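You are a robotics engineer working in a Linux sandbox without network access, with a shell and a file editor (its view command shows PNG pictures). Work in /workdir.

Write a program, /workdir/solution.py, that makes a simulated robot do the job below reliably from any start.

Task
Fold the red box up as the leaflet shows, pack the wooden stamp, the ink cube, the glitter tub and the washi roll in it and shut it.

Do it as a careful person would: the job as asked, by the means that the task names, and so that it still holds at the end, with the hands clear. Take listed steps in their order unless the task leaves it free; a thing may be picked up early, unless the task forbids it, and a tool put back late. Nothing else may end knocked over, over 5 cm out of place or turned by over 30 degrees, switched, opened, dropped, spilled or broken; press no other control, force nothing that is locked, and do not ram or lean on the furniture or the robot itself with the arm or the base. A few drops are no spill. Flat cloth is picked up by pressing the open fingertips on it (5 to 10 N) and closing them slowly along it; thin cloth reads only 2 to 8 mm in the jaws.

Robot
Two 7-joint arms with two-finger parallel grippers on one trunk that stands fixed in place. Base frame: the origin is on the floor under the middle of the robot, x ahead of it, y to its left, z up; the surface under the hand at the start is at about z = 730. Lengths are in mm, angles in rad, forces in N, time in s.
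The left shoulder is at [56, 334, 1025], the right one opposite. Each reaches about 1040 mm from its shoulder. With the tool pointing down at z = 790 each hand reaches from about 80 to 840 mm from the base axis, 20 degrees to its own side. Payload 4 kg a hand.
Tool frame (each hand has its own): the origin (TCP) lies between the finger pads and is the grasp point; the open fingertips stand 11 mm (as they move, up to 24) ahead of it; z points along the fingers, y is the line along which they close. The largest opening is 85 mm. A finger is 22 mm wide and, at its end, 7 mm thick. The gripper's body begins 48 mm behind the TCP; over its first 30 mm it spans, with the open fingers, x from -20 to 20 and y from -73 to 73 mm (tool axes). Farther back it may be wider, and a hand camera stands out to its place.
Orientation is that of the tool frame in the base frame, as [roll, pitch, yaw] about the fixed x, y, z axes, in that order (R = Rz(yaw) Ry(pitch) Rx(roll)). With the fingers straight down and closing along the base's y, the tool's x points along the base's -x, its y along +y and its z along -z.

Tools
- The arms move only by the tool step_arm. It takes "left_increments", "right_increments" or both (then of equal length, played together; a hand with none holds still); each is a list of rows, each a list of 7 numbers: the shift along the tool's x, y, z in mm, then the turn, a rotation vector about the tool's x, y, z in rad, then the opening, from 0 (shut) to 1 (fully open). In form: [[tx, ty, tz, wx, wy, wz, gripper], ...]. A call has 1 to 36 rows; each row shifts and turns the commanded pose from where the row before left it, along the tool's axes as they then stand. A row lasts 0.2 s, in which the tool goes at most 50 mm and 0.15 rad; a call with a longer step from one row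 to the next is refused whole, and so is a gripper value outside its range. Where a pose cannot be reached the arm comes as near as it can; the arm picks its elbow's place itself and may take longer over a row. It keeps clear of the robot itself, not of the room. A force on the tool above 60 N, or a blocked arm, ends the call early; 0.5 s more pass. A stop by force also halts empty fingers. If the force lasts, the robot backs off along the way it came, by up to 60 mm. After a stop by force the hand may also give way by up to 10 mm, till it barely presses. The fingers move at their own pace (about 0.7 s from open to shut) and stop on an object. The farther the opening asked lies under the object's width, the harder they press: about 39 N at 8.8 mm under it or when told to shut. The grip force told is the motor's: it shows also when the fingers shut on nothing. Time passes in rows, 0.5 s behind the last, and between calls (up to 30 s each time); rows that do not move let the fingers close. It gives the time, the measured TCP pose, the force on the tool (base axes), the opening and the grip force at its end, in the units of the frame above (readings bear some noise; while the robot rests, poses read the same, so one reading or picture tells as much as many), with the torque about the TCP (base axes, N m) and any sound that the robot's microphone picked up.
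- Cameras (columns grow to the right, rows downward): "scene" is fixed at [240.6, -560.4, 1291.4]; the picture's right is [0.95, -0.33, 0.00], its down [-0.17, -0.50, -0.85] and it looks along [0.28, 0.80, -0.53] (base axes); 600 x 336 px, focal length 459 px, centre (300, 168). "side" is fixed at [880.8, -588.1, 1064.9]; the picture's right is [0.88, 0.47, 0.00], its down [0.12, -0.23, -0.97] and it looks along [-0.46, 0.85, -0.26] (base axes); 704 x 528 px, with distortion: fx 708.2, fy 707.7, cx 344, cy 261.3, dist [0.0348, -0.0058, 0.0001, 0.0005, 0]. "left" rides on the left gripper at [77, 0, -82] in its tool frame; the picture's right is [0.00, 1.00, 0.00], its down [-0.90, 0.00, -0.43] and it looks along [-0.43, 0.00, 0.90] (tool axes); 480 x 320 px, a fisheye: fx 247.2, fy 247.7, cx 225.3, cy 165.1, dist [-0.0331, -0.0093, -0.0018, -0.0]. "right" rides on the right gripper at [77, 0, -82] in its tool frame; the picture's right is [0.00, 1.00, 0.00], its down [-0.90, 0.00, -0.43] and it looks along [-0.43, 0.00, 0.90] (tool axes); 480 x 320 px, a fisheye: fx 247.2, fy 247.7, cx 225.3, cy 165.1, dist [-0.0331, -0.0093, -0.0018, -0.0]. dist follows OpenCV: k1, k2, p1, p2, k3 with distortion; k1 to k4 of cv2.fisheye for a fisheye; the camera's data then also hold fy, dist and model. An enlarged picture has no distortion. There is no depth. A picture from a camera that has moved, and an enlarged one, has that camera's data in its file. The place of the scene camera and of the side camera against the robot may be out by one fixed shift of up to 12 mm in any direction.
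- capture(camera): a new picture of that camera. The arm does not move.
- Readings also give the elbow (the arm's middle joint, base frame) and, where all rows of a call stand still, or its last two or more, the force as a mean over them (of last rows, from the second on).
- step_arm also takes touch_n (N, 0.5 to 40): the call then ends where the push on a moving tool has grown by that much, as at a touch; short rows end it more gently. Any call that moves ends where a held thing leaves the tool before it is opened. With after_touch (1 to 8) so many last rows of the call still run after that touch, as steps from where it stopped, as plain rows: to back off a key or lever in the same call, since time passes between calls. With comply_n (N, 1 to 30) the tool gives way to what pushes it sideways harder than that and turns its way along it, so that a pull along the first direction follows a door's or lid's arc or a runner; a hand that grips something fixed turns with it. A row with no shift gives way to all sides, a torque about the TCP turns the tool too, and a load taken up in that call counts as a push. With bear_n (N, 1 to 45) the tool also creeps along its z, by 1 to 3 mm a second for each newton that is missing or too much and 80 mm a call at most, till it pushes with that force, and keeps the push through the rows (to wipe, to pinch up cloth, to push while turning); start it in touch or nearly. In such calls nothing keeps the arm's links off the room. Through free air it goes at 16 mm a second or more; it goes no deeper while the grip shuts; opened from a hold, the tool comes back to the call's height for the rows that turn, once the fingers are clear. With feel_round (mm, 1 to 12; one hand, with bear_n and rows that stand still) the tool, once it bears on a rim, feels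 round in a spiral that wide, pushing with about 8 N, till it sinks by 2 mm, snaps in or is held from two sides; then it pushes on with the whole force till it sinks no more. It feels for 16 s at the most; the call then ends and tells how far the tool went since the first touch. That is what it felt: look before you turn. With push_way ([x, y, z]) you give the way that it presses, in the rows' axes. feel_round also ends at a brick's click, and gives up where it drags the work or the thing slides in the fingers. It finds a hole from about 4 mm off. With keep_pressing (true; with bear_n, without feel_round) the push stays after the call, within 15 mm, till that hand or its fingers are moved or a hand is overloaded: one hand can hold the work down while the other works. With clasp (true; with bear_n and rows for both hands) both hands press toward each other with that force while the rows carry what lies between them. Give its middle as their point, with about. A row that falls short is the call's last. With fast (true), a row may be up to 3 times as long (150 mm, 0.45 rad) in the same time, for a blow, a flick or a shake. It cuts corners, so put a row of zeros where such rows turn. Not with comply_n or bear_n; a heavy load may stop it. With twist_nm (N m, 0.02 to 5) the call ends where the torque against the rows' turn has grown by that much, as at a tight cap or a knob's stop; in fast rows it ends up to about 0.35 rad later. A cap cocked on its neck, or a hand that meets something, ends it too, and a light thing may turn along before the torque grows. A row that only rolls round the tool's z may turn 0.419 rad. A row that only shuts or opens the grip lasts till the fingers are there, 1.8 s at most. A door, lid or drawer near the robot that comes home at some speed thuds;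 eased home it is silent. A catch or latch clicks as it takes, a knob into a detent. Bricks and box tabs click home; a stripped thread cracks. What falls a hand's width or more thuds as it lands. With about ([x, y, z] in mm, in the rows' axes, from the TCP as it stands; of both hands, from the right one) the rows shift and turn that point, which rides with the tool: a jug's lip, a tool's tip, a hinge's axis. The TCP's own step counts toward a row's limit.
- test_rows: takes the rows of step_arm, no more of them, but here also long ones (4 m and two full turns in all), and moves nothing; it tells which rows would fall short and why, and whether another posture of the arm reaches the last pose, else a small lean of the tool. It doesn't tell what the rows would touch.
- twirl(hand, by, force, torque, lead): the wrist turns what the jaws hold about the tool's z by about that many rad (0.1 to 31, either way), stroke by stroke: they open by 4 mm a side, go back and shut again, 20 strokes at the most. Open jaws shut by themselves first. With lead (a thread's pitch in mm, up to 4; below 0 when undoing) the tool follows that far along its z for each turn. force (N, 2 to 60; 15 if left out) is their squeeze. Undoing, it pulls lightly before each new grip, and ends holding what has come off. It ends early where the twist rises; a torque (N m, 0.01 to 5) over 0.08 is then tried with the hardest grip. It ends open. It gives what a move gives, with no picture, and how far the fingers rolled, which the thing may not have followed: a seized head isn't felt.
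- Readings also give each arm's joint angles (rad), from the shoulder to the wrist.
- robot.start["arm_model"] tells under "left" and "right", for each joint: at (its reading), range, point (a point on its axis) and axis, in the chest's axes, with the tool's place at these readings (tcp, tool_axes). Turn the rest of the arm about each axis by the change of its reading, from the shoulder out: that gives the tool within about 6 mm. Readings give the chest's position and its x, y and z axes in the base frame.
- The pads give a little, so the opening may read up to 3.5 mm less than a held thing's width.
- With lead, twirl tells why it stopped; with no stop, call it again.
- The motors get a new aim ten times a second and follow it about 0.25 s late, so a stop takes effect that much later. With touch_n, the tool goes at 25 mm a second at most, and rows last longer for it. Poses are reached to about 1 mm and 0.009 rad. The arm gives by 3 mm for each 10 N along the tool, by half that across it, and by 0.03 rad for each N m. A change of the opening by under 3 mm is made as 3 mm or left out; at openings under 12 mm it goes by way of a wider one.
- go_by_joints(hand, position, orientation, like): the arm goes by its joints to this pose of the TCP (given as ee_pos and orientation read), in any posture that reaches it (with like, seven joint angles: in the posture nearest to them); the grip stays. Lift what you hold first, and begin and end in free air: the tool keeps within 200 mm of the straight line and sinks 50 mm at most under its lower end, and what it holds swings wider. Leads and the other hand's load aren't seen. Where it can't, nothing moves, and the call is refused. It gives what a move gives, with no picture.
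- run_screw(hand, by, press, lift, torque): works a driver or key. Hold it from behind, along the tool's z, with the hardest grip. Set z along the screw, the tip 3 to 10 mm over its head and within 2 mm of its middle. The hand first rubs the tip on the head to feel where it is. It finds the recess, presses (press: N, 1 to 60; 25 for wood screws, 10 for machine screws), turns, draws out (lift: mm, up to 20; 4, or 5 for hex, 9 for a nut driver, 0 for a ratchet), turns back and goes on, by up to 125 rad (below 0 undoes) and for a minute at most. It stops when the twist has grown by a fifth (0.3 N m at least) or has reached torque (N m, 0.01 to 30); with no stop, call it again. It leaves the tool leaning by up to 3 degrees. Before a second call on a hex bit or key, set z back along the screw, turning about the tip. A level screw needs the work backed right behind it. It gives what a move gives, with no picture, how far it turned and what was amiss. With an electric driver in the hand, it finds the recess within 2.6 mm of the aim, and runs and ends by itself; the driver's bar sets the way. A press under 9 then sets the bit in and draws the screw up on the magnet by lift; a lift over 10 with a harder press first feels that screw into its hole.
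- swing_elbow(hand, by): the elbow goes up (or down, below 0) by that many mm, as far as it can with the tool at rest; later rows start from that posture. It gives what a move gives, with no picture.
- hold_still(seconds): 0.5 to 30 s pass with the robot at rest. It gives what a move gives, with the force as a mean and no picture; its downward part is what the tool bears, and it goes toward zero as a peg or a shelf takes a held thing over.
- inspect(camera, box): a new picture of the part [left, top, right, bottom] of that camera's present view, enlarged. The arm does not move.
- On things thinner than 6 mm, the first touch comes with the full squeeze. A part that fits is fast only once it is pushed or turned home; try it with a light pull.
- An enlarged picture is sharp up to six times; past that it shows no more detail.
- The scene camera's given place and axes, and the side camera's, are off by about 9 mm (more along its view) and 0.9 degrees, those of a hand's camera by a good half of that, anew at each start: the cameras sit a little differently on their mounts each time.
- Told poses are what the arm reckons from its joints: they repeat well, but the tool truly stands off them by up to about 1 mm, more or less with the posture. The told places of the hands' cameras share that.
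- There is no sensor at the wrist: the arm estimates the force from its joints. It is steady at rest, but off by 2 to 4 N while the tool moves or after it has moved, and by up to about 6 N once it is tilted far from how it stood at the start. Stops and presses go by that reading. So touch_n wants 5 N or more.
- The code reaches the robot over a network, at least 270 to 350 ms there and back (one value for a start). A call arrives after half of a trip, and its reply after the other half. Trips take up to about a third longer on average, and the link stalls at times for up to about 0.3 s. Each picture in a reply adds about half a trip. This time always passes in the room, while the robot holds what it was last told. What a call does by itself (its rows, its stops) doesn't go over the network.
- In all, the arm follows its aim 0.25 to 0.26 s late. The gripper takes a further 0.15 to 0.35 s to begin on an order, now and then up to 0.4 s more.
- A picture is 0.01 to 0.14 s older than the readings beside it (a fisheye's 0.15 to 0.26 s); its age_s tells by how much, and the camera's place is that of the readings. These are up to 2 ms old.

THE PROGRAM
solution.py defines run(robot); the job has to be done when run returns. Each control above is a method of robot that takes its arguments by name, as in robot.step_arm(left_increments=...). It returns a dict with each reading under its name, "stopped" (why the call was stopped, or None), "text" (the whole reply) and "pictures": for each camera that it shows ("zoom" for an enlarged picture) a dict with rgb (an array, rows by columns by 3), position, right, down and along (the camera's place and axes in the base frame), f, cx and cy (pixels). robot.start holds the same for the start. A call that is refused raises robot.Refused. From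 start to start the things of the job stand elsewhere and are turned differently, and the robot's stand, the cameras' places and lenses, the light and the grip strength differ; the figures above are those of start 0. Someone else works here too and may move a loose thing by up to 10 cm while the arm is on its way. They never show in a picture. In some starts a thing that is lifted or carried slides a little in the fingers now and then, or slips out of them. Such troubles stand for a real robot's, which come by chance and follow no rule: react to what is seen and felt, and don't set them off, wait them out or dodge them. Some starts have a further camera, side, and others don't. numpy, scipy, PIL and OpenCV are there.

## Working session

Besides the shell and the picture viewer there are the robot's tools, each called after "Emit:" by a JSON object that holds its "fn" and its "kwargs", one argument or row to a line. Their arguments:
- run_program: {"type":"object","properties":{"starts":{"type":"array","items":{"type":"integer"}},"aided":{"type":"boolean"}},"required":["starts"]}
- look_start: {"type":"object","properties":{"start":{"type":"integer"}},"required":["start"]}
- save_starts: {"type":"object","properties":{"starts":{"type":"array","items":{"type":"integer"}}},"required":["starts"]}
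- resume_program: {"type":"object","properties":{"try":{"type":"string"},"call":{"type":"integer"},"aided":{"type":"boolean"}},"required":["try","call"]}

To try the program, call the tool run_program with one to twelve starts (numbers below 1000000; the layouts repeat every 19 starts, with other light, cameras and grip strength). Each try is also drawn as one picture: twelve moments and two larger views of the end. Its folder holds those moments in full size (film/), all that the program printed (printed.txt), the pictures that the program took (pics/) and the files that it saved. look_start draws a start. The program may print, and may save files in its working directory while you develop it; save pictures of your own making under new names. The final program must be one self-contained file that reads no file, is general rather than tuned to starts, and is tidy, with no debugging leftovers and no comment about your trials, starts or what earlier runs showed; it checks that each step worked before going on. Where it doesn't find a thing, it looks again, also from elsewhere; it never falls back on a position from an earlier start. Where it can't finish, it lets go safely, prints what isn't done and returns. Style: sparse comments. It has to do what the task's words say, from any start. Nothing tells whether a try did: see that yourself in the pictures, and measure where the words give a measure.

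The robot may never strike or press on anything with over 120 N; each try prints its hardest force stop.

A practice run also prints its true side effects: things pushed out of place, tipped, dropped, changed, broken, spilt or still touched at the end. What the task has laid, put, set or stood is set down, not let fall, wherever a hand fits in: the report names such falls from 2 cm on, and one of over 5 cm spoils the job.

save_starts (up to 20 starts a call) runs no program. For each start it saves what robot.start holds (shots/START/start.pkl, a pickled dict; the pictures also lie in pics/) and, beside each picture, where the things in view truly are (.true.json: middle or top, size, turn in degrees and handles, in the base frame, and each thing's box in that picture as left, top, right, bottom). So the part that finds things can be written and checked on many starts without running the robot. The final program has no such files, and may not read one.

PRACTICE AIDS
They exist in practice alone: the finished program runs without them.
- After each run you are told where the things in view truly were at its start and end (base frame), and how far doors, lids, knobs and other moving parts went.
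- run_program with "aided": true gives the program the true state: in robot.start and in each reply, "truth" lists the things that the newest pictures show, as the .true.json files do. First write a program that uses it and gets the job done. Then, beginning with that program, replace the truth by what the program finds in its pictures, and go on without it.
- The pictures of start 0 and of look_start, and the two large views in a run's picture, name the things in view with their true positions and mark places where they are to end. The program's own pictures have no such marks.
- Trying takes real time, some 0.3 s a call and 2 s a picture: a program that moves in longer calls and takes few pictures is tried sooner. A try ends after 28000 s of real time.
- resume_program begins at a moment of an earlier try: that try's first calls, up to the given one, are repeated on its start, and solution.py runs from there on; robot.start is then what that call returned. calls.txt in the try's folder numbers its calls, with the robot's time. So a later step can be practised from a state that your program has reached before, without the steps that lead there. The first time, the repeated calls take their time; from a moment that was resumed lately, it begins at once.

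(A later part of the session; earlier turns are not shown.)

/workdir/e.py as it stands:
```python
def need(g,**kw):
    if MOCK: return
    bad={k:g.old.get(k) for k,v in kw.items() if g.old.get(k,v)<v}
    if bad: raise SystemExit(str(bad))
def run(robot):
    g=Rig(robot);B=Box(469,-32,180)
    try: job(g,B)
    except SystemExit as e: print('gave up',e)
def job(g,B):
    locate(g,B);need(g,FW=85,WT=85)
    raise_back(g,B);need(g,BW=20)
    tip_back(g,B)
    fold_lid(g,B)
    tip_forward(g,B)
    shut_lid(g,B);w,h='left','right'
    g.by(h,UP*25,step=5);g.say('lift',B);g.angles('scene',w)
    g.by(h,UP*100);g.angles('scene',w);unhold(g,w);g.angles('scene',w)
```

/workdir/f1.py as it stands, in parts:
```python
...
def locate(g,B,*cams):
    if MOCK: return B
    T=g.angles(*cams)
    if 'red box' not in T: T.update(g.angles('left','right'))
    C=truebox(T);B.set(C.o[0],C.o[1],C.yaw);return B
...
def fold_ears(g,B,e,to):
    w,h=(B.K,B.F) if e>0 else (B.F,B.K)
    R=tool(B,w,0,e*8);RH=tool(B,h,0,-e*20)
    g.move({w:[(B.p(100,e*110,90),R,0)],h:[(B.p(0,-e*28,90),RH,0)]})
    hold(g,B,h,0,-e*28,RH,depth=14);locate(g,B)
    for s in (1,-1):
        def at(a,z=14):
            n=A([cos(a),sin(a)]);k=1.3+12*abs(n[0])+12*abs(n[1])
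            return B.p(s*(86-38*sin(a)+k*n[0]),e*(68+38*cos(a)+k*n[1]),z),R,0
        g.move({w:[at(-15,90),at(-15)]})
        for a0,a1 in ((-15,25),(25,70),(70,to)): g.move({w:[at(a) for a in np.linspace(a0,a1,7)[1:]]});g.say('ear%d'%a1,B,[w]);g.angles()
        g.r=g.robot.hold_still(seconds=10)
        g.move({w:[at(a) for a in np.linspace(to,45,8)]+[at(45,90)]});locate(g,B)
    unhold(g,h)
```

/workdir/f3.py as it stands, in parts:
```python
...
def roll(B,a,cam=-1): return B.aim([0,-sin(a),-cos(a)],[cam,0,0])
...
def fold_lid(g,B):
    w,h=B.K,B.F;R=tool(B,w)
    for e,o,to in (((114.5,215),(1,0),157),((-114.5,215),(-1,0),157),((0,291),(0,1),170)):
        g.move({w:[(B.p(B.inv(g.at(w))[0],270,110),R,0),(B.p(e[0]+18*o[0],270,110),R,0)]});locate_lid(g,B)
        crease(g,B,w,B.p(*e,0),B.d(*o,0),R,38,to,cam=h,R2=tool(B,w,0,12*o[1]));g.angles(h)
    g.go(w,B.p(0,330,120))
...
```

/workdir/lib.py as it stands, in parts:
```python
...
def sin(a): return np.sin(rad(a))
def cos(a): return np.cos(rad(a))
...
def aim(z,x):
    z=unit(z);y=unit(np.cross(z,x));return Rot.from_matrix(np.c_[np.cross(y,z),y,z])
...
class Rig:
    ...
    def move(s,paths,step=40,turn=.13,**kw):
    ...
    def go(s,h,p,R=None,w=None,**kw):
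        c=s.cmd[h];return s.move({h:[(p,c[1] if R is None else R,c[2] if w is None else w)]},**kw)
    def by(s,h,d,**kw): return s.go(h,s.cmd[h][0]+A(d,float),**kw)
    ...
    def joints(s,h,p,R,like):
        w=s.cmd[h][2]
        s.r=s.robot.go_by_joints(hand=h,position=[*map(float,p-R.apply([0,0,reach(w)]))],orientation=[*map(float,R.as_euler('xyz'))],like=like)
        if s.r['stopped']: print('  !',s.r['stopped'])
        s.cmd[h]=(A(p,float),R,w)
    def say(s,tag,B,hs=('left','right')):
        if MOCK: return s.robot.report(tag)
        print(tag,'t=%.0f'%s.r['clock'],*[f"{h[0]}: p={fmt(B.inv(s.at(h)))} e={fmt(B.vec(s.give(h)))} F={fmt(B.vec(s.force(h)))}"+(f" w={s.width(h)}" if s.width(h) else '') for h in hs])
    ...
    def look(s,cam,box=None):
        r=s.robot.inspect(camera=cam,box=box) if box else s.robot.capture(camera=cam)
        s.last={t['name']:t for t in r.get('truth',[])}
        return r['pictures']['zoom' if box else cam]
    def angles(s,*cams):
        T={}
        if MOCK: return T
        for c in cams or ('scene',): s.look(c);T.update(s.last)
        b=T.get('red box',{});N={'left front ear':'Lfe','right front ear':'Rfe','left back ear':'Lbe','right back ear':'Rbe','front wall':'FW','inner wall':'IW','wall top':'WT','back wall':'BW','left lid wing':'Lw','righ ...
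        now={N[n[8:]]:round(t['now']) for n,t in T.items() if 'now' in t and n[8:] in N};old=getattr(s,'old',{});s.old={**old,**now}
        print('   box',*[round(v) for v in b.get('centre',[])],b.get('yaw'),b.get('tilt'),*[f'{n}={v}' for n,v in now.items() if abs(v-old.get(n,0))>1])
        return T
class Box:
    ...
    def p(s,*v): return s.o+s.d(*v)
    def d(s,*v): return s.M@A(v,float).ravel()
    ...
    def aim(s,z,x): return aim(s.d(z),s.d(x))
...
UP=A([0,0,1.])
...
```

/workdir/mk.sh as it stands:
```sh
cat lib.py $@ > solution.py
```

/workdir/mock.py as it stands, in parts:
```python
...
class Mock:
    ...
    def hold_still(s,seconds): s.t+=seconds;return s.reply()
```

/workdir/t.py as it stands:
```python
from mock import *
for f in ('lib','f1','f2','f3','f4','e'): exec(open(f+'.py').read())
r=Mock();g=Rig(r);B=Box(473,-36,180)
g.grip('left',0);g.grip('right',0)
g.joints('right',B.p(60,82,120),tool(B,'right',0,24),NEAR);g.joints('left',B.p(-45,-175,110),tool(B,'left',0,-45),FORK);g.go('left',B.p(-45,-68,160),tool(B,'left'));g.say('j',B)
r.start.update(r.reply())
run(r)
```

View /workdir/v/m.png

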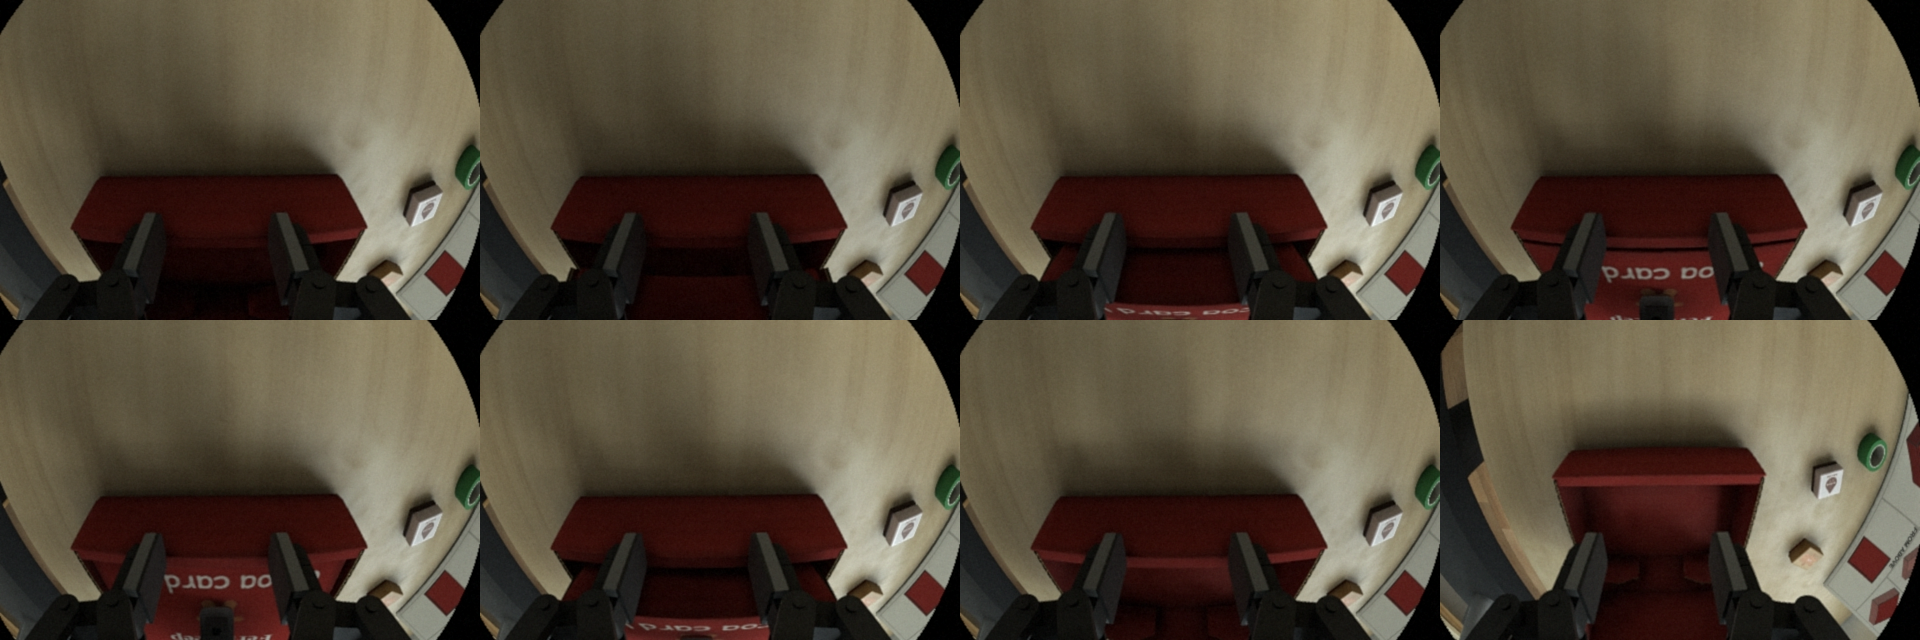

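```bash
cd /workdir && sed -i 's/((0,291),(0,1),170)/((0,291),(0,1),148)/' f3.py && cat > f4.py <<'E'
BRACE=[0.3,0.7,0.0,1.7,-0.3,0.9,-1.6]
def across(B,lean): return B.aim([0,sin(lean),-cos(lean)],[0,-1,0])
def shut_lid(g,B):
    w,h=B.K,B.F;RL=roll(B,35)
    def brace(lean,dz,y=-59):
        k=y+72.8
        return B.p(0,y-11*cos(lean),51+(k/cos(lean)-11)*sin(lean)+dz),across(B,lean),50
    g.go(h,B.p(0,-20,150),roll(B,0));g.joints(h,B.p(0,-78,150),across(B,8),BRACE);locate(g,B,'scene',h)
    g.move({h:[brace(18,8)]});g.move({h:[brace(18,-11)]},step=5);g.say('brace',B);g.angles()
    g.move({w:[(B.p(0,310,15),RL,0)]})
    g.move({w:[(B.p(0,*v),RL,0) for v in ((200,20),(135,15),(110,25),(80,35))]},step=12);g.say('wall',B);g.angles('scene',h)
    def at(a,r=85): return B.p(0,71.5-r*sin(a)+9*cos(a),49.3+r*cos(a)+6*sin(a)),RL,0
    g.move({w:[at(10,30),at(20)]+[at(a) for a in np.linspace(25,65,6)]},step=10);g.say('lid65',B);g.angles('scene',h)
    g.move({h:[brace(a,-11) for a in np.linspace(15,2,5)]});g.say('rolled',B);g.angles('scene',h)
    g.move({w:[at(a) for a in np.linspace(67,73,4)]});g.say('lid73',B);g.angles('scene',h)
    g.move({w:[at(a) for a in np.linspace(75,80,4)],h:[brace(a,-11) for a in np.linspace(5,14,4)]});g.say('lid80',B);g.angles('scene',h)
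    g.move({h:[brace(14,3),brace(10,4,-68),brace(10,30,-90)]},step=6);g.say('off',B);g.angles('scene',h)
    g.move({w:[at(a) for a in np.linspace(82,96,5)]});g.say('lid96',B);g.angles('scene',h)
E
python3 - <<'E'
s=open('/workdir/e.py').read()
a=s.index("    g.by(h,UP*25")
s=s[:a]+'''    g.by(h,UP*15,step=5);g.say('lift',B);g.angles('scene',w)
    g.go(h,B.p(0,-45,56),step=8);g.go(h,B.p(0,-45,35),step=4);g.say('press',B);g.angles('scene',w)
    g.by(h,UP*35,step=5);g.say('lift',B);g.angles('scene',w)
    g.by(h,UP*100);g.angles('scene',w)
'''
open('/workdir/e.py','w').write(s)
E
sh mk.sh f1.py f2.py f3.py f4.py e.py; python3 t.py 2>&1 | cut -c1-130 | tail -13
```

```text
  [pry] hand (18, 'rbody', 'llink3') arms 137 y -401..182 xmax 693 zlow 7 lim 0.52 |q6| 0.39 q4 1.48 err 0.0 ([0.62, 1.01, -0.17, 
  [over] hand (20, 'llink3', 'rlink3') arms 195 y -464..182 xmax 571 zlow 7 lim 0.53 |q6| 0.39 q4 1.48 err 0.0 ([0.62, 1.01, -0.17
  [brace] hand (20, 'llink3', 'rlink3') arms 221 y -481..298 xmax 573 zlow 7 lim 0.53 |q6| 0.39 q4 1.38 err 0.0 ([0.35, 0.71, -0.1
  [wall] hand (124, 'lblock', 'rlink3') arms 340 y -583..296 xmax 571 zlow 33 lim 0.53 |q6| 0.50 q4 1.83 err 0.0 ([0.35, 0.71, -0.
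  [lid65] hand (43, 'lblock', 'rlink2') arms 269 y -352..296 xmax 571 zlow 62 lim 0.53 |q6| 0.50 q4 1.83 err 0.0 ([0.35, 0.71, -0.
  [rolled] hand (9, 'lblock', 'rlink3') arms 179 y -274..276 xmax 571 zlow 79 lim 0.60 |q6| 0.54 q4 1.67 err 0.0 ([0.71, 0.75, 0.1
  [lid73] hand (3, 'rlink3', 'lblock') arms 174 y -273..203 xmax 571 zlow 84 lim 0.60 |q6| 0.73 q4 1.67 err 0.0 ([0.71, 0.75, 0.17
  [lid80] hand (9, 'lblock', 'rlink3') arms 190 y -269..270 xmax 571 zlow 80 lim 0.59 |q6| 0.55 q4 1.70 err 0.0 ([0.45, 0.71, -0.0
  [off] hand (22, 'lblock', 'rlink3') arms 225 y -267..273 xmax 571 zlow 84 lim 0.59 |q6| 0.57 q4 1.76 err 0.0 ([0.49, 0.63, 0.05,
  [lid96] hand (52, 'lblock', 'rlink3') arms 245 y -266..273 xmax 571 zlow 64 lim 0.59 |q6| 0.68 q4 1.78 err 0.0 ([0.49, 0.63, 0.0
  [lift] hand (53, 'lblock', 'rlink3') arms 245 y -264..273 xmax 571 zlow 68 lim 0.59 |q6| 0.68 q4 1.78 err 0.0 ([0.49, 0.63, 0.05
  [press] hand (24, 'lbody', 'rlink3') arms 217 y -260..273 xmax 571 zlow 53 lim 0.60 |q6| 0.68 q4 1.78 err 0.0 ([0.49, 0.63, 0.05
  [lift] hand (23, 'lbody', 'rlink3') arms 216 y -249..273 xmax 571 zlow 57 lim 0.63 |q6| 0.68 q4 1.78 err 0.0 ([0.49, 0.63, 0.05,
```

```bash
cd /workdir && sed -i 's/def at(a,r=85)/def at(a,r=72)/' f4.py && sh mk.sh f1.py f2.py f3.py f4.py e.py; python3 t.py 2>&1 | cut -c1-60 | tail -9
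```

```text
  [lid65] hand (54, 'lblock', 'rlink2') arms 281 y -352..296
  [rolled] hand (21, 'lblock', 'rlink3') arms 190 y -283..27
  [lid73] hand (16, 'lblock', 'rlink3') arms 186 y -282..203
  [lid80] hand (21, 'lblock', 'rlink3') arms 202 y -277..270
  [off] hand (35, 'lblock', 'rlink3') arms 237 y -275..273 x
  [lid96] hand (64, 'lblock', 'rlink3') arms 256 y -274..273
  [lift] hand (63, 'lblock', 'rlink3') arms 256 y -272..273 
  [press] hand (24, 'lbody', 'rlink3') arms 217 y -267..273 
  [lift] hand (23, 'lbody', 'rlink3') arms 216 y -249..273 x
```

Emit:
{"fn": "resume_program", "kwargs": {
  "try": "029_start2",
  "call": 136,
  "aided": true
}}

```text
start 2: the program ran to its end; ended at 541 s after 137 calls; force stops 0; side effects: kitbox lid is still touched; picture: runs/033_start2/film.png
truly, at the start (base frame, mm): red box middle [473.0, 32.0, 732.0], turned 177.0 degrees; wooden stamp middle [677.0, -115.0, 740.0], turned 57.0 degrees; red box inside top [473.0, 30.0, 733.0], turned 177.0 degrees; ink cube middle [658.0, 8.0, 739.0], turned -166.0 degrees; glitter tub middle [653.0, 254.0, 741.0], turned 74.0 degrees; washi roll middle [725.0, 47.0, 740.0], turned 58.0 degrees; red box left lid wing middle [558.0, -162.0, 731.0], turned to 0.0 degrees (shut 90.0, open 0.0); red box lid middle [463.0, -154.0, 731.0], turned to 0.1 degrees (shut 90.0, open 0.0); red box lid flap middle [459.0, -240.0, 731.0], turned to -0.0 degrees (shut 90.0, open 0.0); red box back wall middle [468.0, -64.0, 732.0], turned to -0.1 degrees (shut 90.0, open 0.0); red box left back ear middle [573.0, -69.0, 732.0], turned to -0.0 degrees (shut 90.0, open 0.0); red box right lid wing middle [368.0, -153.0, 731.0], turned to 0.0 degrees (shut 90.0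, open 0.0); red box inner wall middle [480.0, 182.0, 732.0], turned to 0.0 degrees (shut 90.0, open 0.0); red box wall top middle [479.0, 155.0, 732.0], turned to 0.0 degrees (shut 90.0, open 0.0); red box front wall middle [477.0, 127.0, 732.0], turned to -0.0 degrees (shut 90.0, open 0.0); red box right back ear middle [363.0, -58.0, 732.0], turned to -0.0 degrees (shut 90.0, open 0.0)
truly, at the end (base frame, mm): red box middle [473.0, 8.0, 731.0], turned 180.0 degrees; wooden stamp middle [677.0, -115.0, 740.0], turned 57.0 degrees; red box inside top [473.0, 6.0, 733.0], turned 180.0 degrees; ink cube middle [658.0, 8.0, 739.0], turned -166.0 degrees; glitter tub middle [653.0, 254.0, 741.0], turned 74.0 degrees; washi roll middle [725.0, 47.0, 740.0], turned 58.0 degrees; red box lid flap middle [473.0, 67.0, 784.0], turned to 92.2 degrees (shut 90.0, open 0.0); red box wall top middle [473.0, 77.0, 780.0], turned to 88.6 degrees (shut 90.0, open 0.0); red box inner wall middle [473.0, 73.0, 756.0], turned to 90.5 degrees (shut 90.0, open 0.0); red box front wall middle [473.0, 80.0, 756.0], turned to 89.4 degrees (shut 90.0, open 0.0); red box lid middle [473.0, -1.0, 792.0], turned to 83.0 degrees (shut 90.0, open 0.0); red box left lid wing middle [549.0, 5.0, 774.0], turned to 92.5 degrees (shut 90.0, open 0.0); red box right lid wing middle [396.0, 5.0, 774.0], turned to 91.8 degrees (shut 90.0, open 0.0); red box left side middle [554.0, 8.0, 756.0], turned to 89.5 degrees (shut 90.0, open 0.0); red box right side middle [391.0, 8.0, 756.0], turned to 89.5 degrees (shut 90.0, open 0.0); red box back wall middle [472.0, -65.0, 756.0], turned to 86.4 degrees (shut 90.0, open 0.0)
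truly, parts that move: red box left lid wing turns from 90 (shut) to 0 (open) degrees: 0 at the start, 0 to 155.2 on the way, 92.5 at the end; red box lid turns from 90 (shut) to 0 (open) degrees: 0.1 at the start, -0 to 92.4 on the way, 83 at the end; red box lid flap turns from 90 (shut) to 0 (open) degrees: -0 at the start, -0 to 144.7 on the way, 92.2 at the end; red box back wall turns from 90 (shut) to 0 (open) degrees: -0.1 at the start, -0.1 to 90.6 on the way, 86.4 at the end; red box left back ear turns from 90 (shut) to 0 (open) degrees: -0 at the start, -0 to 91.5 on the way, 89.3 at the end; red box right lid wing turns from 90 (shut) to 0 (open) degrees: 0 at the start, 0 to 154 on the way, 91.8 at the end; red box inner wall turns from 90 (shut) to 0 (open) degrees: 0 at the start, 0 to 90.5 on the way, 90.5 at the end; red box wall top turns from 90 (shut) to 0 (open) degrees: 0 at the start, 0 to 88.9 on the way, 88.6 at the end
ver t=382 l: p=-2,162,5 e=-7,3,21 F=1,-3,26 r: p=62,207,15 e=-1,-1,3 F=1,-3,5
   box 473 -50 777 -179.0 39 Rw=153
   box 473 -50 777 -179.0 39 Rw=92
   box 473 -50 777 -179.0 39
   pre 9.1 -17,1,-0 at 0.1 z 2.2
   at30 7.6 -13,0,-1
pry t=410 l: p=3,165,5 e=-5,3,21 F=1,-3,25 r: p=-91,216,33 e=-1,1,1 F=-4,-1,-0
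   box 472 -51 777 -180.0 39 Lw=84
over t=416 l: p=3,165,5 e=-4,3,21 F=1,-3,26 r: p=-62,215,15 e=-0,-0,3 F=-4,-0,5
   box 472 -51 777 -180.0 39 Lw=154
   box 472 -51 777 -180.0 39 Lw=93
   box 472 -51 777 -180.0 39
   pre 8.6 0,13,4 at -0.4 z 0.6
   at30 8.1 -2,10,-0
pry t=444 l: p=1,165,5 e=-5,3,21 F=1,-3,26 r: p=-1,267,39 e=-1,4,7 F=2,7,14
   box 472 -51 777 -180.0 39 flap=84
over t=450 l: p=1,165,5 e=-5,3,21 F=1,-3,25 r: p=-1,236,18 e=-1,-1,2 F=-4,0,4
   box 472 -51 777 -180.0 39 flap=144
   box 472 -51 777 -180.0 39 flap=86
   box 472 -51 777 -180.0 39
   box 472 -34 731 -180.0 0 Lfe=90
   box 472 -34 731 -180.0 0
brace t=496 l: p=-1,-68,52 e=-1,1,11 F=3,-2,19 w=51.9 r: p=-1,331,120 e=-0,0,-0 F=-1,-1,-2
   box 472 -34 731 -180.0 0
wall t=503 l: p=-1,-68,52 e=-1,1,11 F=2,-2,19 w=51.9 r: p=-0,81,35 e=-0,1,-0 F=-1,0,-3
   box 472 -34 732 -180.0 0 BW=87 lid=2
lid65 t=509 l: p=-1,-68,52 e=-1,2,11 F=2,-1,18 w=51.9 r: p=-0,12,86 e=-0,1,0 F=-0,1,1
   box 473 -34 731 -180.0 0 lid=60 BW=90
rolled t=512 l: p=-1,-68,51 e=-1,2,11 F=2,-2,19 w=51.9 r: p=-0,11,86 e=-0,1,0 F=-1,1,1
   box 473 -34 731 -180.0 0 flap=100
lid73 t=515 l: p=-1,-68,51 e=-1,2,11 F=3,-2,19 w=52.4 r: p=-0,7,77 e=-0,2,0 F=-2,-1,2
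   box 473 -34 731 -180.0 0 flap=106 lid=69
lid80 t=517 l: p=-2,-68,52 e=-2,2,11 F=2,-1,19 w=51.9 r: p=-1,4,68 e=-1,2,0 F=-2,-2,1
   box 473 -34 731 -180.0 0 lid=77
  ! stopped in row 5 (left hand): the held thing left the tool; the commanded pose is now the measured one
off t=522 l: p=-0,-101,76 e=-0,0,-0 F=-0,1,-0 w=49.5 r: p=-0,2,68 e=-0,0,0 F=-2,-2,1
   box 472 -32 731 -180.0 0 flap=97
lid96 t=525 l: p=-0,-101,76 e=-0,0,-0 F=0,1,-1 w=49.5 r: p=-1,-1,50 e=-1,-0,2 F=-1,-2,4
   box 473 -31 731 -180.0 0 lid=92 flap=88
lift t=528 l: p=-0,-101,76 e=-0,0,-0 F=0,1,-0 w=49.5 r: p=-1,-1,63 e=-1,0,0 F=-2,-2,1
   box 472 -31 731 -180.0 0 lid=86 flap=91 BW=87
press t=533 l: p=-0,-100,76 e=-0,0,-0 F=0,1,-0 w=49.5 r: p=-0,-46,49 e=-0,-1,14 F=3,1,28
   box 473 9 731 -180.0 0 lid=92 flap=88 BW=91 Rbe=91 Lbe=91
lift t=537 l: p=-0,-101,76 e=-0,0,-0 F=0,1,-0 w=49.5 r: p=0,-45,70 e=0,0,0 F=-2,-2,-0
   box 472 8 731 180.0 0 lid=83 flap=92 BW=86 Rbe=89 Lbe=89
   box 473 8 731 180.0 0
```

```bash
cd /workdir && sed -i 's/(1,0),157)/(1,0),112)/; s/(-1,0),157)/(-1,0),112)/' f3.py && python3 - <<'E'
s=open('/workdir/e.py').read()
a=s.index("    g.by(h,UP*15")
s=s[:a]+'''    g.r=g.robot.hold_still(seconds=10)
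    g.by(h,UP*40,step=5);g.say('lift',B);g.angles('scene',w)
    g.go(h,B.p(0,-45,90));g.go(h,B.p(0,-45,44),step=4);g.say('press',B);g.angles('scene',w)
    g.by(h,UP*35,step=5);g.say('lift',B);g.angles('scene',w)
    g.move({h:[(B.p(0,-45,150),g.cmd[h][1],0),(B.p(0,300,200),roll(B,0),0)]});g.r=g.robot.hold_still(seconds=20);g.angles('scene',w);g.look('scene',[150,100,400,300])
'''
open('/workdir/e.py','w').write(s)
s=open('/workdir/f4.py').read()
s=s.replace("g.move({w:[at(10,30),at(20)]+[at(a) for a in np.linspace(25,65,6)]},step=10)","g.move({w:[at(10,30),at(20)]+[at(a) for a in np.linspace(25,45,3)]},step=10);g.say('lid45',B);g.angles('scene',h)\n    g.move({w:[at(a) for a in np.linspace(50,66,4)]},step=10)")
open('/workdir/f4.py','w').write(s)
E
sh mk.sh f1.py f2.py f3.py f4.py e.py; grep -n "112" f3.py | cut -c1-150
```

```text
17:    g.move({h:[(B.p(0,106,25),roll(B,15),0),(B.p(0,112,60),roll(B,5),0),(B.p(0,120,200),roll(B,0),0)]},step=12)
28:    for e,o,to in (((114.5,215),(1,0),112),((-114.5,215),(-1,0),112),((0,291),(0,1),148)):
```

Emit:
{"fn": "resume_program", "kwargs": {
  "try": "029_start2",
  "call": 136,
  "aided": true
}}

```text
start 2: the program ran to its end; ended at 570 s after 142 calls; force stops 0; side effects: none; picture: runs/034_start2/film.png
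truly, at the start (base frame, mm): red box middle [473.0, 32.0, 732.0], turned 177.0 degrees; wooden stamp middle [677.0, -115.0, 740.0], turned 57.0 degrees; red box inside top [473.0, 30.0, 733.0], turned 177.0 degrees; ink cube middle [658.0, 8.0, 739.0], turned -166.0 degrees; glitter tub middle [653.0, 254.0, 741.0], turned 74.0 degrees; washi roll middle [725.0, 47.0, 740.0], turned 58.0 degrees; red box left lid wing middle [558.0, -162.0, 731.0], turned to 0.0 degrees (shut 90.0, open 0.0); red box lid middle [463.0, -154.0, 731.0], turned to 0.1 degrees (shut 90.0, open 0.0); red box lid flap middle [459.0, -240.0, 731.0], turned to -0.0 degrees (shut 90.0, open 0.0); red box back wall middle [468.0, -64.0, 732.0], turned to -0.1 degrees (shut 90.0, open 0.0); red box left back ear middle [573.0, -69.0, 732.0], turned to -0.0 degrees (shut 90.0, open 0.0); red box right lid wing middle [368.0, -153.0, 731.0], turned to 0.0 degrees (shut 90.0, open 0.0); red box inner wall middle [480.0, 182.0, 732.0], turned to 0.0 degrees (shut 90.0, open 0.0); red box wall top middle [479.0, 155.0, 732.0], turned to 0.0 degrees (shut 90.0, open 0.0); red box front wall middle [477.0, 127.0, 732.0], turned to -0.0 degrees (shut 90.0, open 0.0); red box right back ear middle [363.0, -58.0, 732.0], turned to -0.0 degrees (shut 90.0, open 0.0)
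truly, at the end (base frame, mm): red box middle [474.0, 26.0, 731.0], turned -180.0 degrees; wooden stamp middle [677.0, -115.0, 740.0], turned 57.0 degrees; red box inside top [474.0, 25.0, 733.0], turned -180.0 degrees; ink cube middle [658.0, 8.0, 739.0], turned -166.0 degrees; glitter tub middle [653.0, 254.0, 741.0], turned 74.0 degrees; washi roll middle [725.0, 47.0, 740.0], turned 58.0 degrees; red box wall top middle [474.0, 95.0, 780.0], turned to 88.6 degrees (shut 90.0, open 0.0); red box inner wall middle [474.0, 91.0, 756.0], turned to 90.6 degrees (shut 90.0, open 0.0); red box front wall middle [474.0, 98.0, 756.0], turned to 89.4 degrees (shut 90.0, open 0.0); red box lid flap middle [474.0, 10.0, 876.0], turned to 88.1 degrees (shut 90.0, open 0.0); red box lid middle [474.0, -41.0, 828.0], turned to 66.8 degrees (shut 90.0, open 0.0); red box right side middle [393.0, 26.0, 756.0], turned to 89.2 degrees (shut 90.0, open 0.0); red box left side middle [556.0, 26.0, 756.0], turned to 89.2 degrees (shut 90.0, open 0.0); red box right back ear middle [420.0, -42.0, 756.0], turned to 89.2 degrees (shut 90.0, open 0.0); red box left back ear middle [529.0, -42.0, 756.0], turned to 89.3 degrees (shut 90.0, open 0.0); red box right lid wing middle [379.0, -40.0, 831.0], turned to -2.2 degrees (shut 90.0, open 0.0)
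truly, parts that move: red box left lid wing turns from 90 (shut) to 0 (open) degrees: 0 at the start, -13.7 to 104.5 on the way, -2.3 at the end; red box lid turns from 90 (shut) to 0 (open) degrees: 0.1 at the start, -0 to 110.8 on the way, 66.8 at the end; red box lid flap turns from 90 (shut) to 0 (open) degrees: -0 at the start, -0 to 146.9 on the way, 88.1 at the end; red box back wall turns from 90 (shut) to 0 (open) degrees: -0.1 at the start, -0.1 to 91.1 on the way, 54.3 at the end; red box left back ear turns from 90 (shut) to 0 (open) degrees: -0 at the start, -0 to 104.1 on the way, 89.3 at the end; red box right lid wing turns from 90 (shut) to 0 (open) degrees: 0 at the start, -13.8 to 104.7 on the way, -2.2 at the end; red box inner wall turns from 90 (shut) to 0 (open) degrees: 0 at the start, 0 to 90.6 on the way, 90.6 at the end; red box wall top turns from 90 (shut) to 0 (open) degrees: 0 at the start, 0 to 88.9 on the way, 88.6 at the end
,27 r: p=-99,217,40 e=-7,2,8 F=-10,1,10
   box 472 -51 777 180.0 40 Lw=74
over t=413 l: p=2,166,5 e=-4,3,21 F=2,-5,27 r: p=-82,215,29 e=-4,-0,2 F=-7,-1,2
   box 472 -51 777 180.0 40 Lw=103
   box 472 -51 777 180.0 40 Lw=61
   box 472 -51 777 180.0 40
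   pre 7.9 -1,12,4 at -1.1 z 0.5
   at30 8.4 -1,11,0
pry t=440 l: p=1,165,5 e=-4,3,21 F=1,-5,26 r: p=-1,266,39 e=-1,4,7 F=2,6,16
   box 472 -51 777 180.0 40 flap=78
over t=446 l: p=1,165,5 e=-4,3,21 F=1,-4,26 r: p=-0,235,18 e=-0,-0,1 F=-3,0,2
   box 472 -51 777 180.0 40 flap=146
   box 472 -51 777 180.0 40 flap=88
   box 472 -51 777 180.0 40 Lfe=90
   box 472 -33 731 180.0 0
   box 472 -33 731 180.0 0
brace t=489 l: p=-1,-68,51 e=-1,1,10 F=2,-1,19 w=52.4 r: p=0,332,120 e=0,0,0 F=-0,-2,-2
   box 472 -33 731 180.0 0
wall t=496 l: p=-1,-68,51 e=-1,1,10 F=2,-3,21 w=52.4 r: p=-1,81,35 e=-1,1,-0 F=-2,0,-2
   box 472 -33 732 180.0 0 BW=88
lid45 t=501 l: p=-1,-68,51 e=-1,1,10 F=2,-0,21 w=52.4 r: p=-0,27,104 e=-0,0,-1 F=-1,-0,-1
   box 473 -33 732 180.0 0 lid=41 BW=90
lid65 t=504 l: p=-2,-69,52 e=-2,0,11 F=3,-2,20 w=52.4 r: p=-2,12,88 e=-2,3,4 F=-2,1,9
   box 474 -32 731 -180.0 0 lid=58 Rw=30 Lw=30 Rbe=102 Lbe=102
rolled t=506 l: p=-2,-70,51 e=-2,0,11 F=3,-5,21 w=52.8 r: p=-2,11,86 e=-2,1,2 F=-3,0,5
   box 474 -32 731 -180.0 0 flap=100 Rw=28 Lw=28
lid73 t=509 l: p=-2,-70,51 e=-2,0,11 F=3,-4,19 w=52.4 r: p=-2,7,78 e=-2,1,2 F=-2,1,4
   box 474 -32 731 -180.0 0 flap=106 lid=67 Rw=18 Rbe=103 Lbe=103 Lw=18
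lid80 t=512 l: p=-2,-69,51 e=-2,1,10 F=3,-2,19 w=52.4 r: p=-2,4,70 e=-2,1,2 F=-3,-0,5
   box 474 -32 731 -180.0 0 lid=75 Rw=7 Lw=7
  ! stopped in row 5 (left hand): the held thing left the tool; the commanded pose is now the measured one
off t=517 l: p=0,-101,76 e=0,-1,-0 F=-0,2,-1 w=49.5 r: p=-1,2,69 e=-1,0,1 F=-3,-2,3
   box 473 -30 731 -180.0 0 flap=98 Rbe=94 Lbe=94
lid96 t=520 l: p=0,-101,76 e=0,-0,-0 F=-0,2,-1 w=49.5 r: p=-1,-0,52 e=-1,1,5 F=-1,2,12
   box 473 -30 731 -180.0 0 lid=89 flap=91
lift t=534 l: p=0,-101,76 e=0,-0,-0 F=-0,2,-1 w=49.5 r: p=-0,-1,87 e=-0,0,-1 F=-2,-2,-1
   box 472 -11 731 180.0 0 lid=73 flap=88 BW=77 Rw=-2 Lw=-2 Rbe=89 Lbe=89
press t=540 l: p=0,-108,71 e=0,-7,-5 F=-1,-8,-8 w=48.8 r: p=-3,-42,64 e=-3,3,20 F=4,10,38
   box 474 40 731 -180.0 0 lid=111 flap=118 BW=51 Rbe=91 Lbe=91 Rw=-14 Lw=-14
lift t=543 l: p=0,-101,76 e=0,-0,0 F=-0,-0,-1 w=49.5 r: p=0,-44,78 e=0,1,-1 F=-1,-3,-3
   box 474 30 731 -180.0 0 flap=100 lid=103 BW=54 Rbe=89 Rw=-2 Lbe=89 Lw=-2
   box 474 26 731 -180.0 0 flap=88 lid=67
```

```bash
cd /workdir && ls runs/034_start2/pics | grep png | tail -28 | tr '\n' ' '; python3 - <<'E'
import glob
from PIL import Image
f=sorted(glob.glob('runs/034_start2/pics/*_scene.png'))[-11:-5]
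l=sorted(glob.glob('runs/034_start2/pics/*_left.png'))[-11:-5]
W=Image.new('RGB',(1800,900))
for i,p in enumerate(f): W.paste(Image.open(p).crop((200,130,400,330)).resize((300,300),Image.LANCZOS),(300*i,0))
for i,p in enumerate(l): W.paste(Image.open(p).crop((40,120,440,320)).resize((600,300),Image.LANCZOS).point(lambda v:min(255,v*1.6)),(600*(i%3),300+300*(i//3)))
W.save('v/m.png')
E
```

```text
272_scene.png 273_left.png 276_scene.png 279_scene.png 280_left.png 282_scene.png 283_left.png 285_scene.png 286_left.png 288_scene.png 289_left.png 291_scene.png 292_left.png 294_scene.png 295_left.png 298_scene.png 299_left.png 301_scene.png 302_left.png 305_scene.png 306_left.png 309_scene.png 310_left.png 312_scene.png 313_left.png 316_scene.png 317_left.png 318_zoom.png 
```

View /workdir/v/m.png

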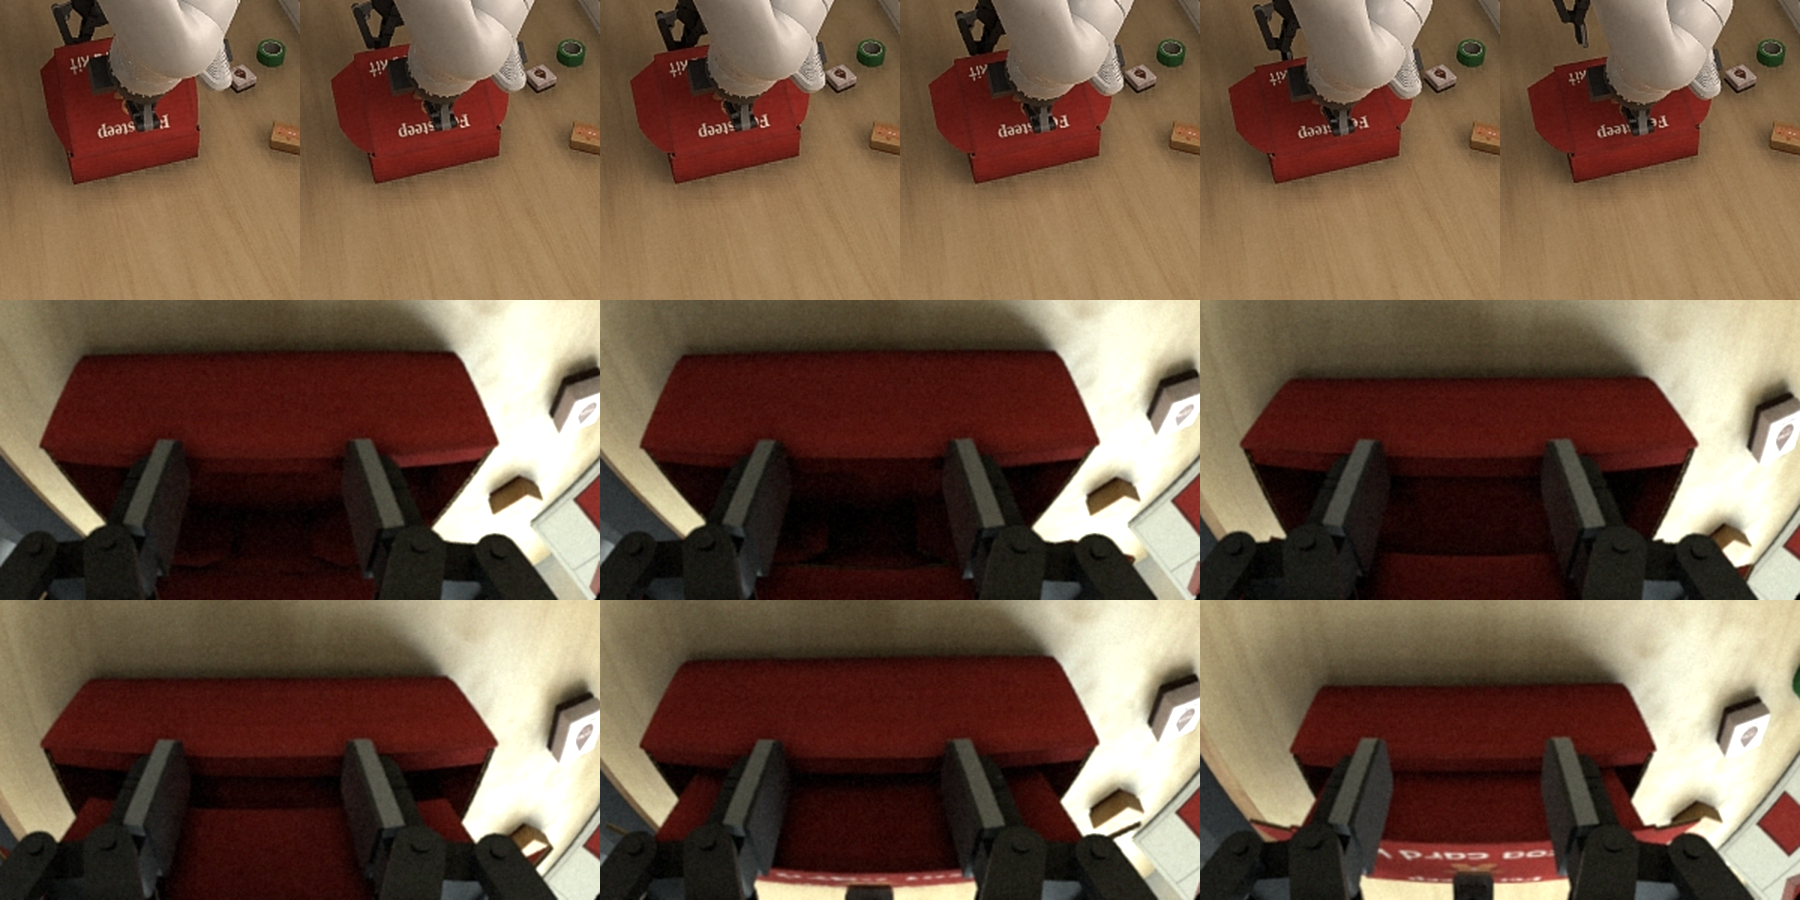

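```bash
cd /workdir && sed -i 's/(1,0),112)/(1,0),157)/; s/(-1,0),112)/(-1,0),157)/; s/(0,1),148)/(0,1),123)/' f3.py && cat > f4.py <<'E'
BRACE=[0.3,0.7,0.0,1.7,-0.3,0.9,-1.6]
def across(B,lean): return B.aim([0,sin(lean),-cos(lean)],[0,-1,0])
def shut_lid(g,B):
    w,h=B.K,B.F;RL=roll(B,35);RS=roll(B,30)
    def edge(y,z,lean): return B.p(0,y-11*cos(lean),z-11*sin(lean)),across(B,lean),50
    def at(a,r=72): return B.p(0,71.5-r*sin(a)+9*cos(a),49.3+r*cos(a)+6*sin(a)),RL,0
    def span(a,k=85):
        y=max(0,71.5-77*sin(a));z=49.3+(71.5-y)*cos(a)/sin(a)+1.3/sin(a)
        return B.p(0,y+k/2*cos(30),z-k/2*sin(30)),RS,k
    g.go(h,B.p(0,-20,150),roll(B,0));g.joints(h,B.p(0,-78,150),across(B,8),BRACE);locate(g,B,'scene',h)
    g.move({h:[edge(-67,61,18)]});g.move({h:[edge(-67,42,18)]},step=5);g.say('brace',B);g.angles()
    g.move({w:[(B.p(0,310,15),RL,0)]})
    g.move({w:[(B.p(0,*v),RL,0) for v in ((200,20),(135,15),(110,25),(80,35))]},step=12);g.say('wall',B);g.angles('scene',h)
    g.move({w:[at(10,30),at(20),at(35),at(48)]},step=10);g.say('lid48',B);g.angles('scene',h)
    g.move({w:[span(50,k) for k in np.linspace(14,85,12)]});g.say('span',B);g.angles('scene',h)
    g.move({w:[span(a) for a in (54,58,61)]});g.say('lid61',B);g.angles('scene',h)
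    g.move({h:[edge(-67,56,18),edge(-85,64,14)]},step=5);g.say('off',B);g.angles('scene',h)
    g.move({w:[span(a) for a in (64,66,68)]});g.say('lid68',B);g.angles('scene',h)
    g.move({h:[edge(y,z,12) for y,z in ((-76,64),(-70,59.5),(-64,56.5),(-58,55))]},step=3);g.say('tuck',B);g.angles('scene',h)
    g.move({w:[span(a) for a in (70,72,74,76,77)]});g.say('lid77',B);g.angles('scene',h)
    g.move({h:[edge(-64,55,12)],w:[span(78),span(81)]},step=3);g.move({h:[edge(-100,70,12)]});g.say('lid81',B);g.angles('scene',h)
    g.by(w,B.d(0,12,5),step=5);g.by(w,B.d(0,10,60));g.say('free',B);g.angles('scene',h)
    R=roll(B,15);g.move({w:[(B.p(0,-40,130),R,0),(B.p(0,-40,85),R,0)],h:[edge(-170,120,0)]})
    g.go(w,B.p(0,-44,50),step=4);g.say('press',B);g.angles('scene',h)
E
python3 - <<'E'
s=open('/workdir/e.py').read()
a=s.index("    g.r=g.robot.hold_still(seconds=10)")
s=s[:a]+'''    g.r=g.robot.hold_still(seconds=10)
    g.by(h,UP*20,step=5);g.say('lift',B);g.angles('scene',w)
    g.move({h:[(B.p(0,-45,150),g.cmd[h][1],0),(B.p(0,300,200),roll(B,0),0)]});g.r=g.robot.hold_still(seconds=20);g.angles('scene',w);g.look('scene',[150,100,400,300])
'''
open('/workdir/e.py','w').write(s)
E
sh mk.sh f1.py f2.py f3.py f4.py e.py; python3 t.py 2>&1 | cut -c1-100 | tail -15
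```

```text
  [lid68] hand (75, 'lbody', 'rlink1') arms 279 y -281..291 xmax 571 zlow 62 lim 0.58 |q6| 0.59 q4 1
  [tuck] hand (45, 'lbody', 'rlink1') arms 241 y -279..286 xmax 571 zlow 62 lim 0.58 |q6| 0.60 q4 1.
  [lid77] hand (45, 'lbody', 'rlink1') arms 241 y -279..260 xmax 571 zlow 49 lim 0.57 |q6| 0.61 q4 1
  [lid81] hand (49, 'lbody', 'rlink1') arms 242 y -279..290 xmax 571 zlow 44 lim 0.57 |q6| 0.61 q4 1
  [free] hand (92, 'lfinger', 'rfinger') arms 285 y -301..290 xmax 571 zlow 46 lim 0.56 |q6| 0.63 q4
  [press] hand (45, 'lblock', 'rlink3') arms 135 y -256..285 xmax 571 zlow 85 lim 0.65 |q6| 0.70 q4 
  [lift] hand (62, 'lblock', 'rlink3') arms 139 y -176..281 xmax 571 zlow 89 lim 0.76 |q6| 0.77 q4 1
Traceback (most recent call last):
  File "/workdir/t.py", line 7, in <module>
    run(r)
    ~~~^^^
  File "<string>", line 7, in run
  File "<string>", line 18, in job
  File "<string>", line 71, in look
AttributeError: 'Mock' object has no attribute 'inspect'
```

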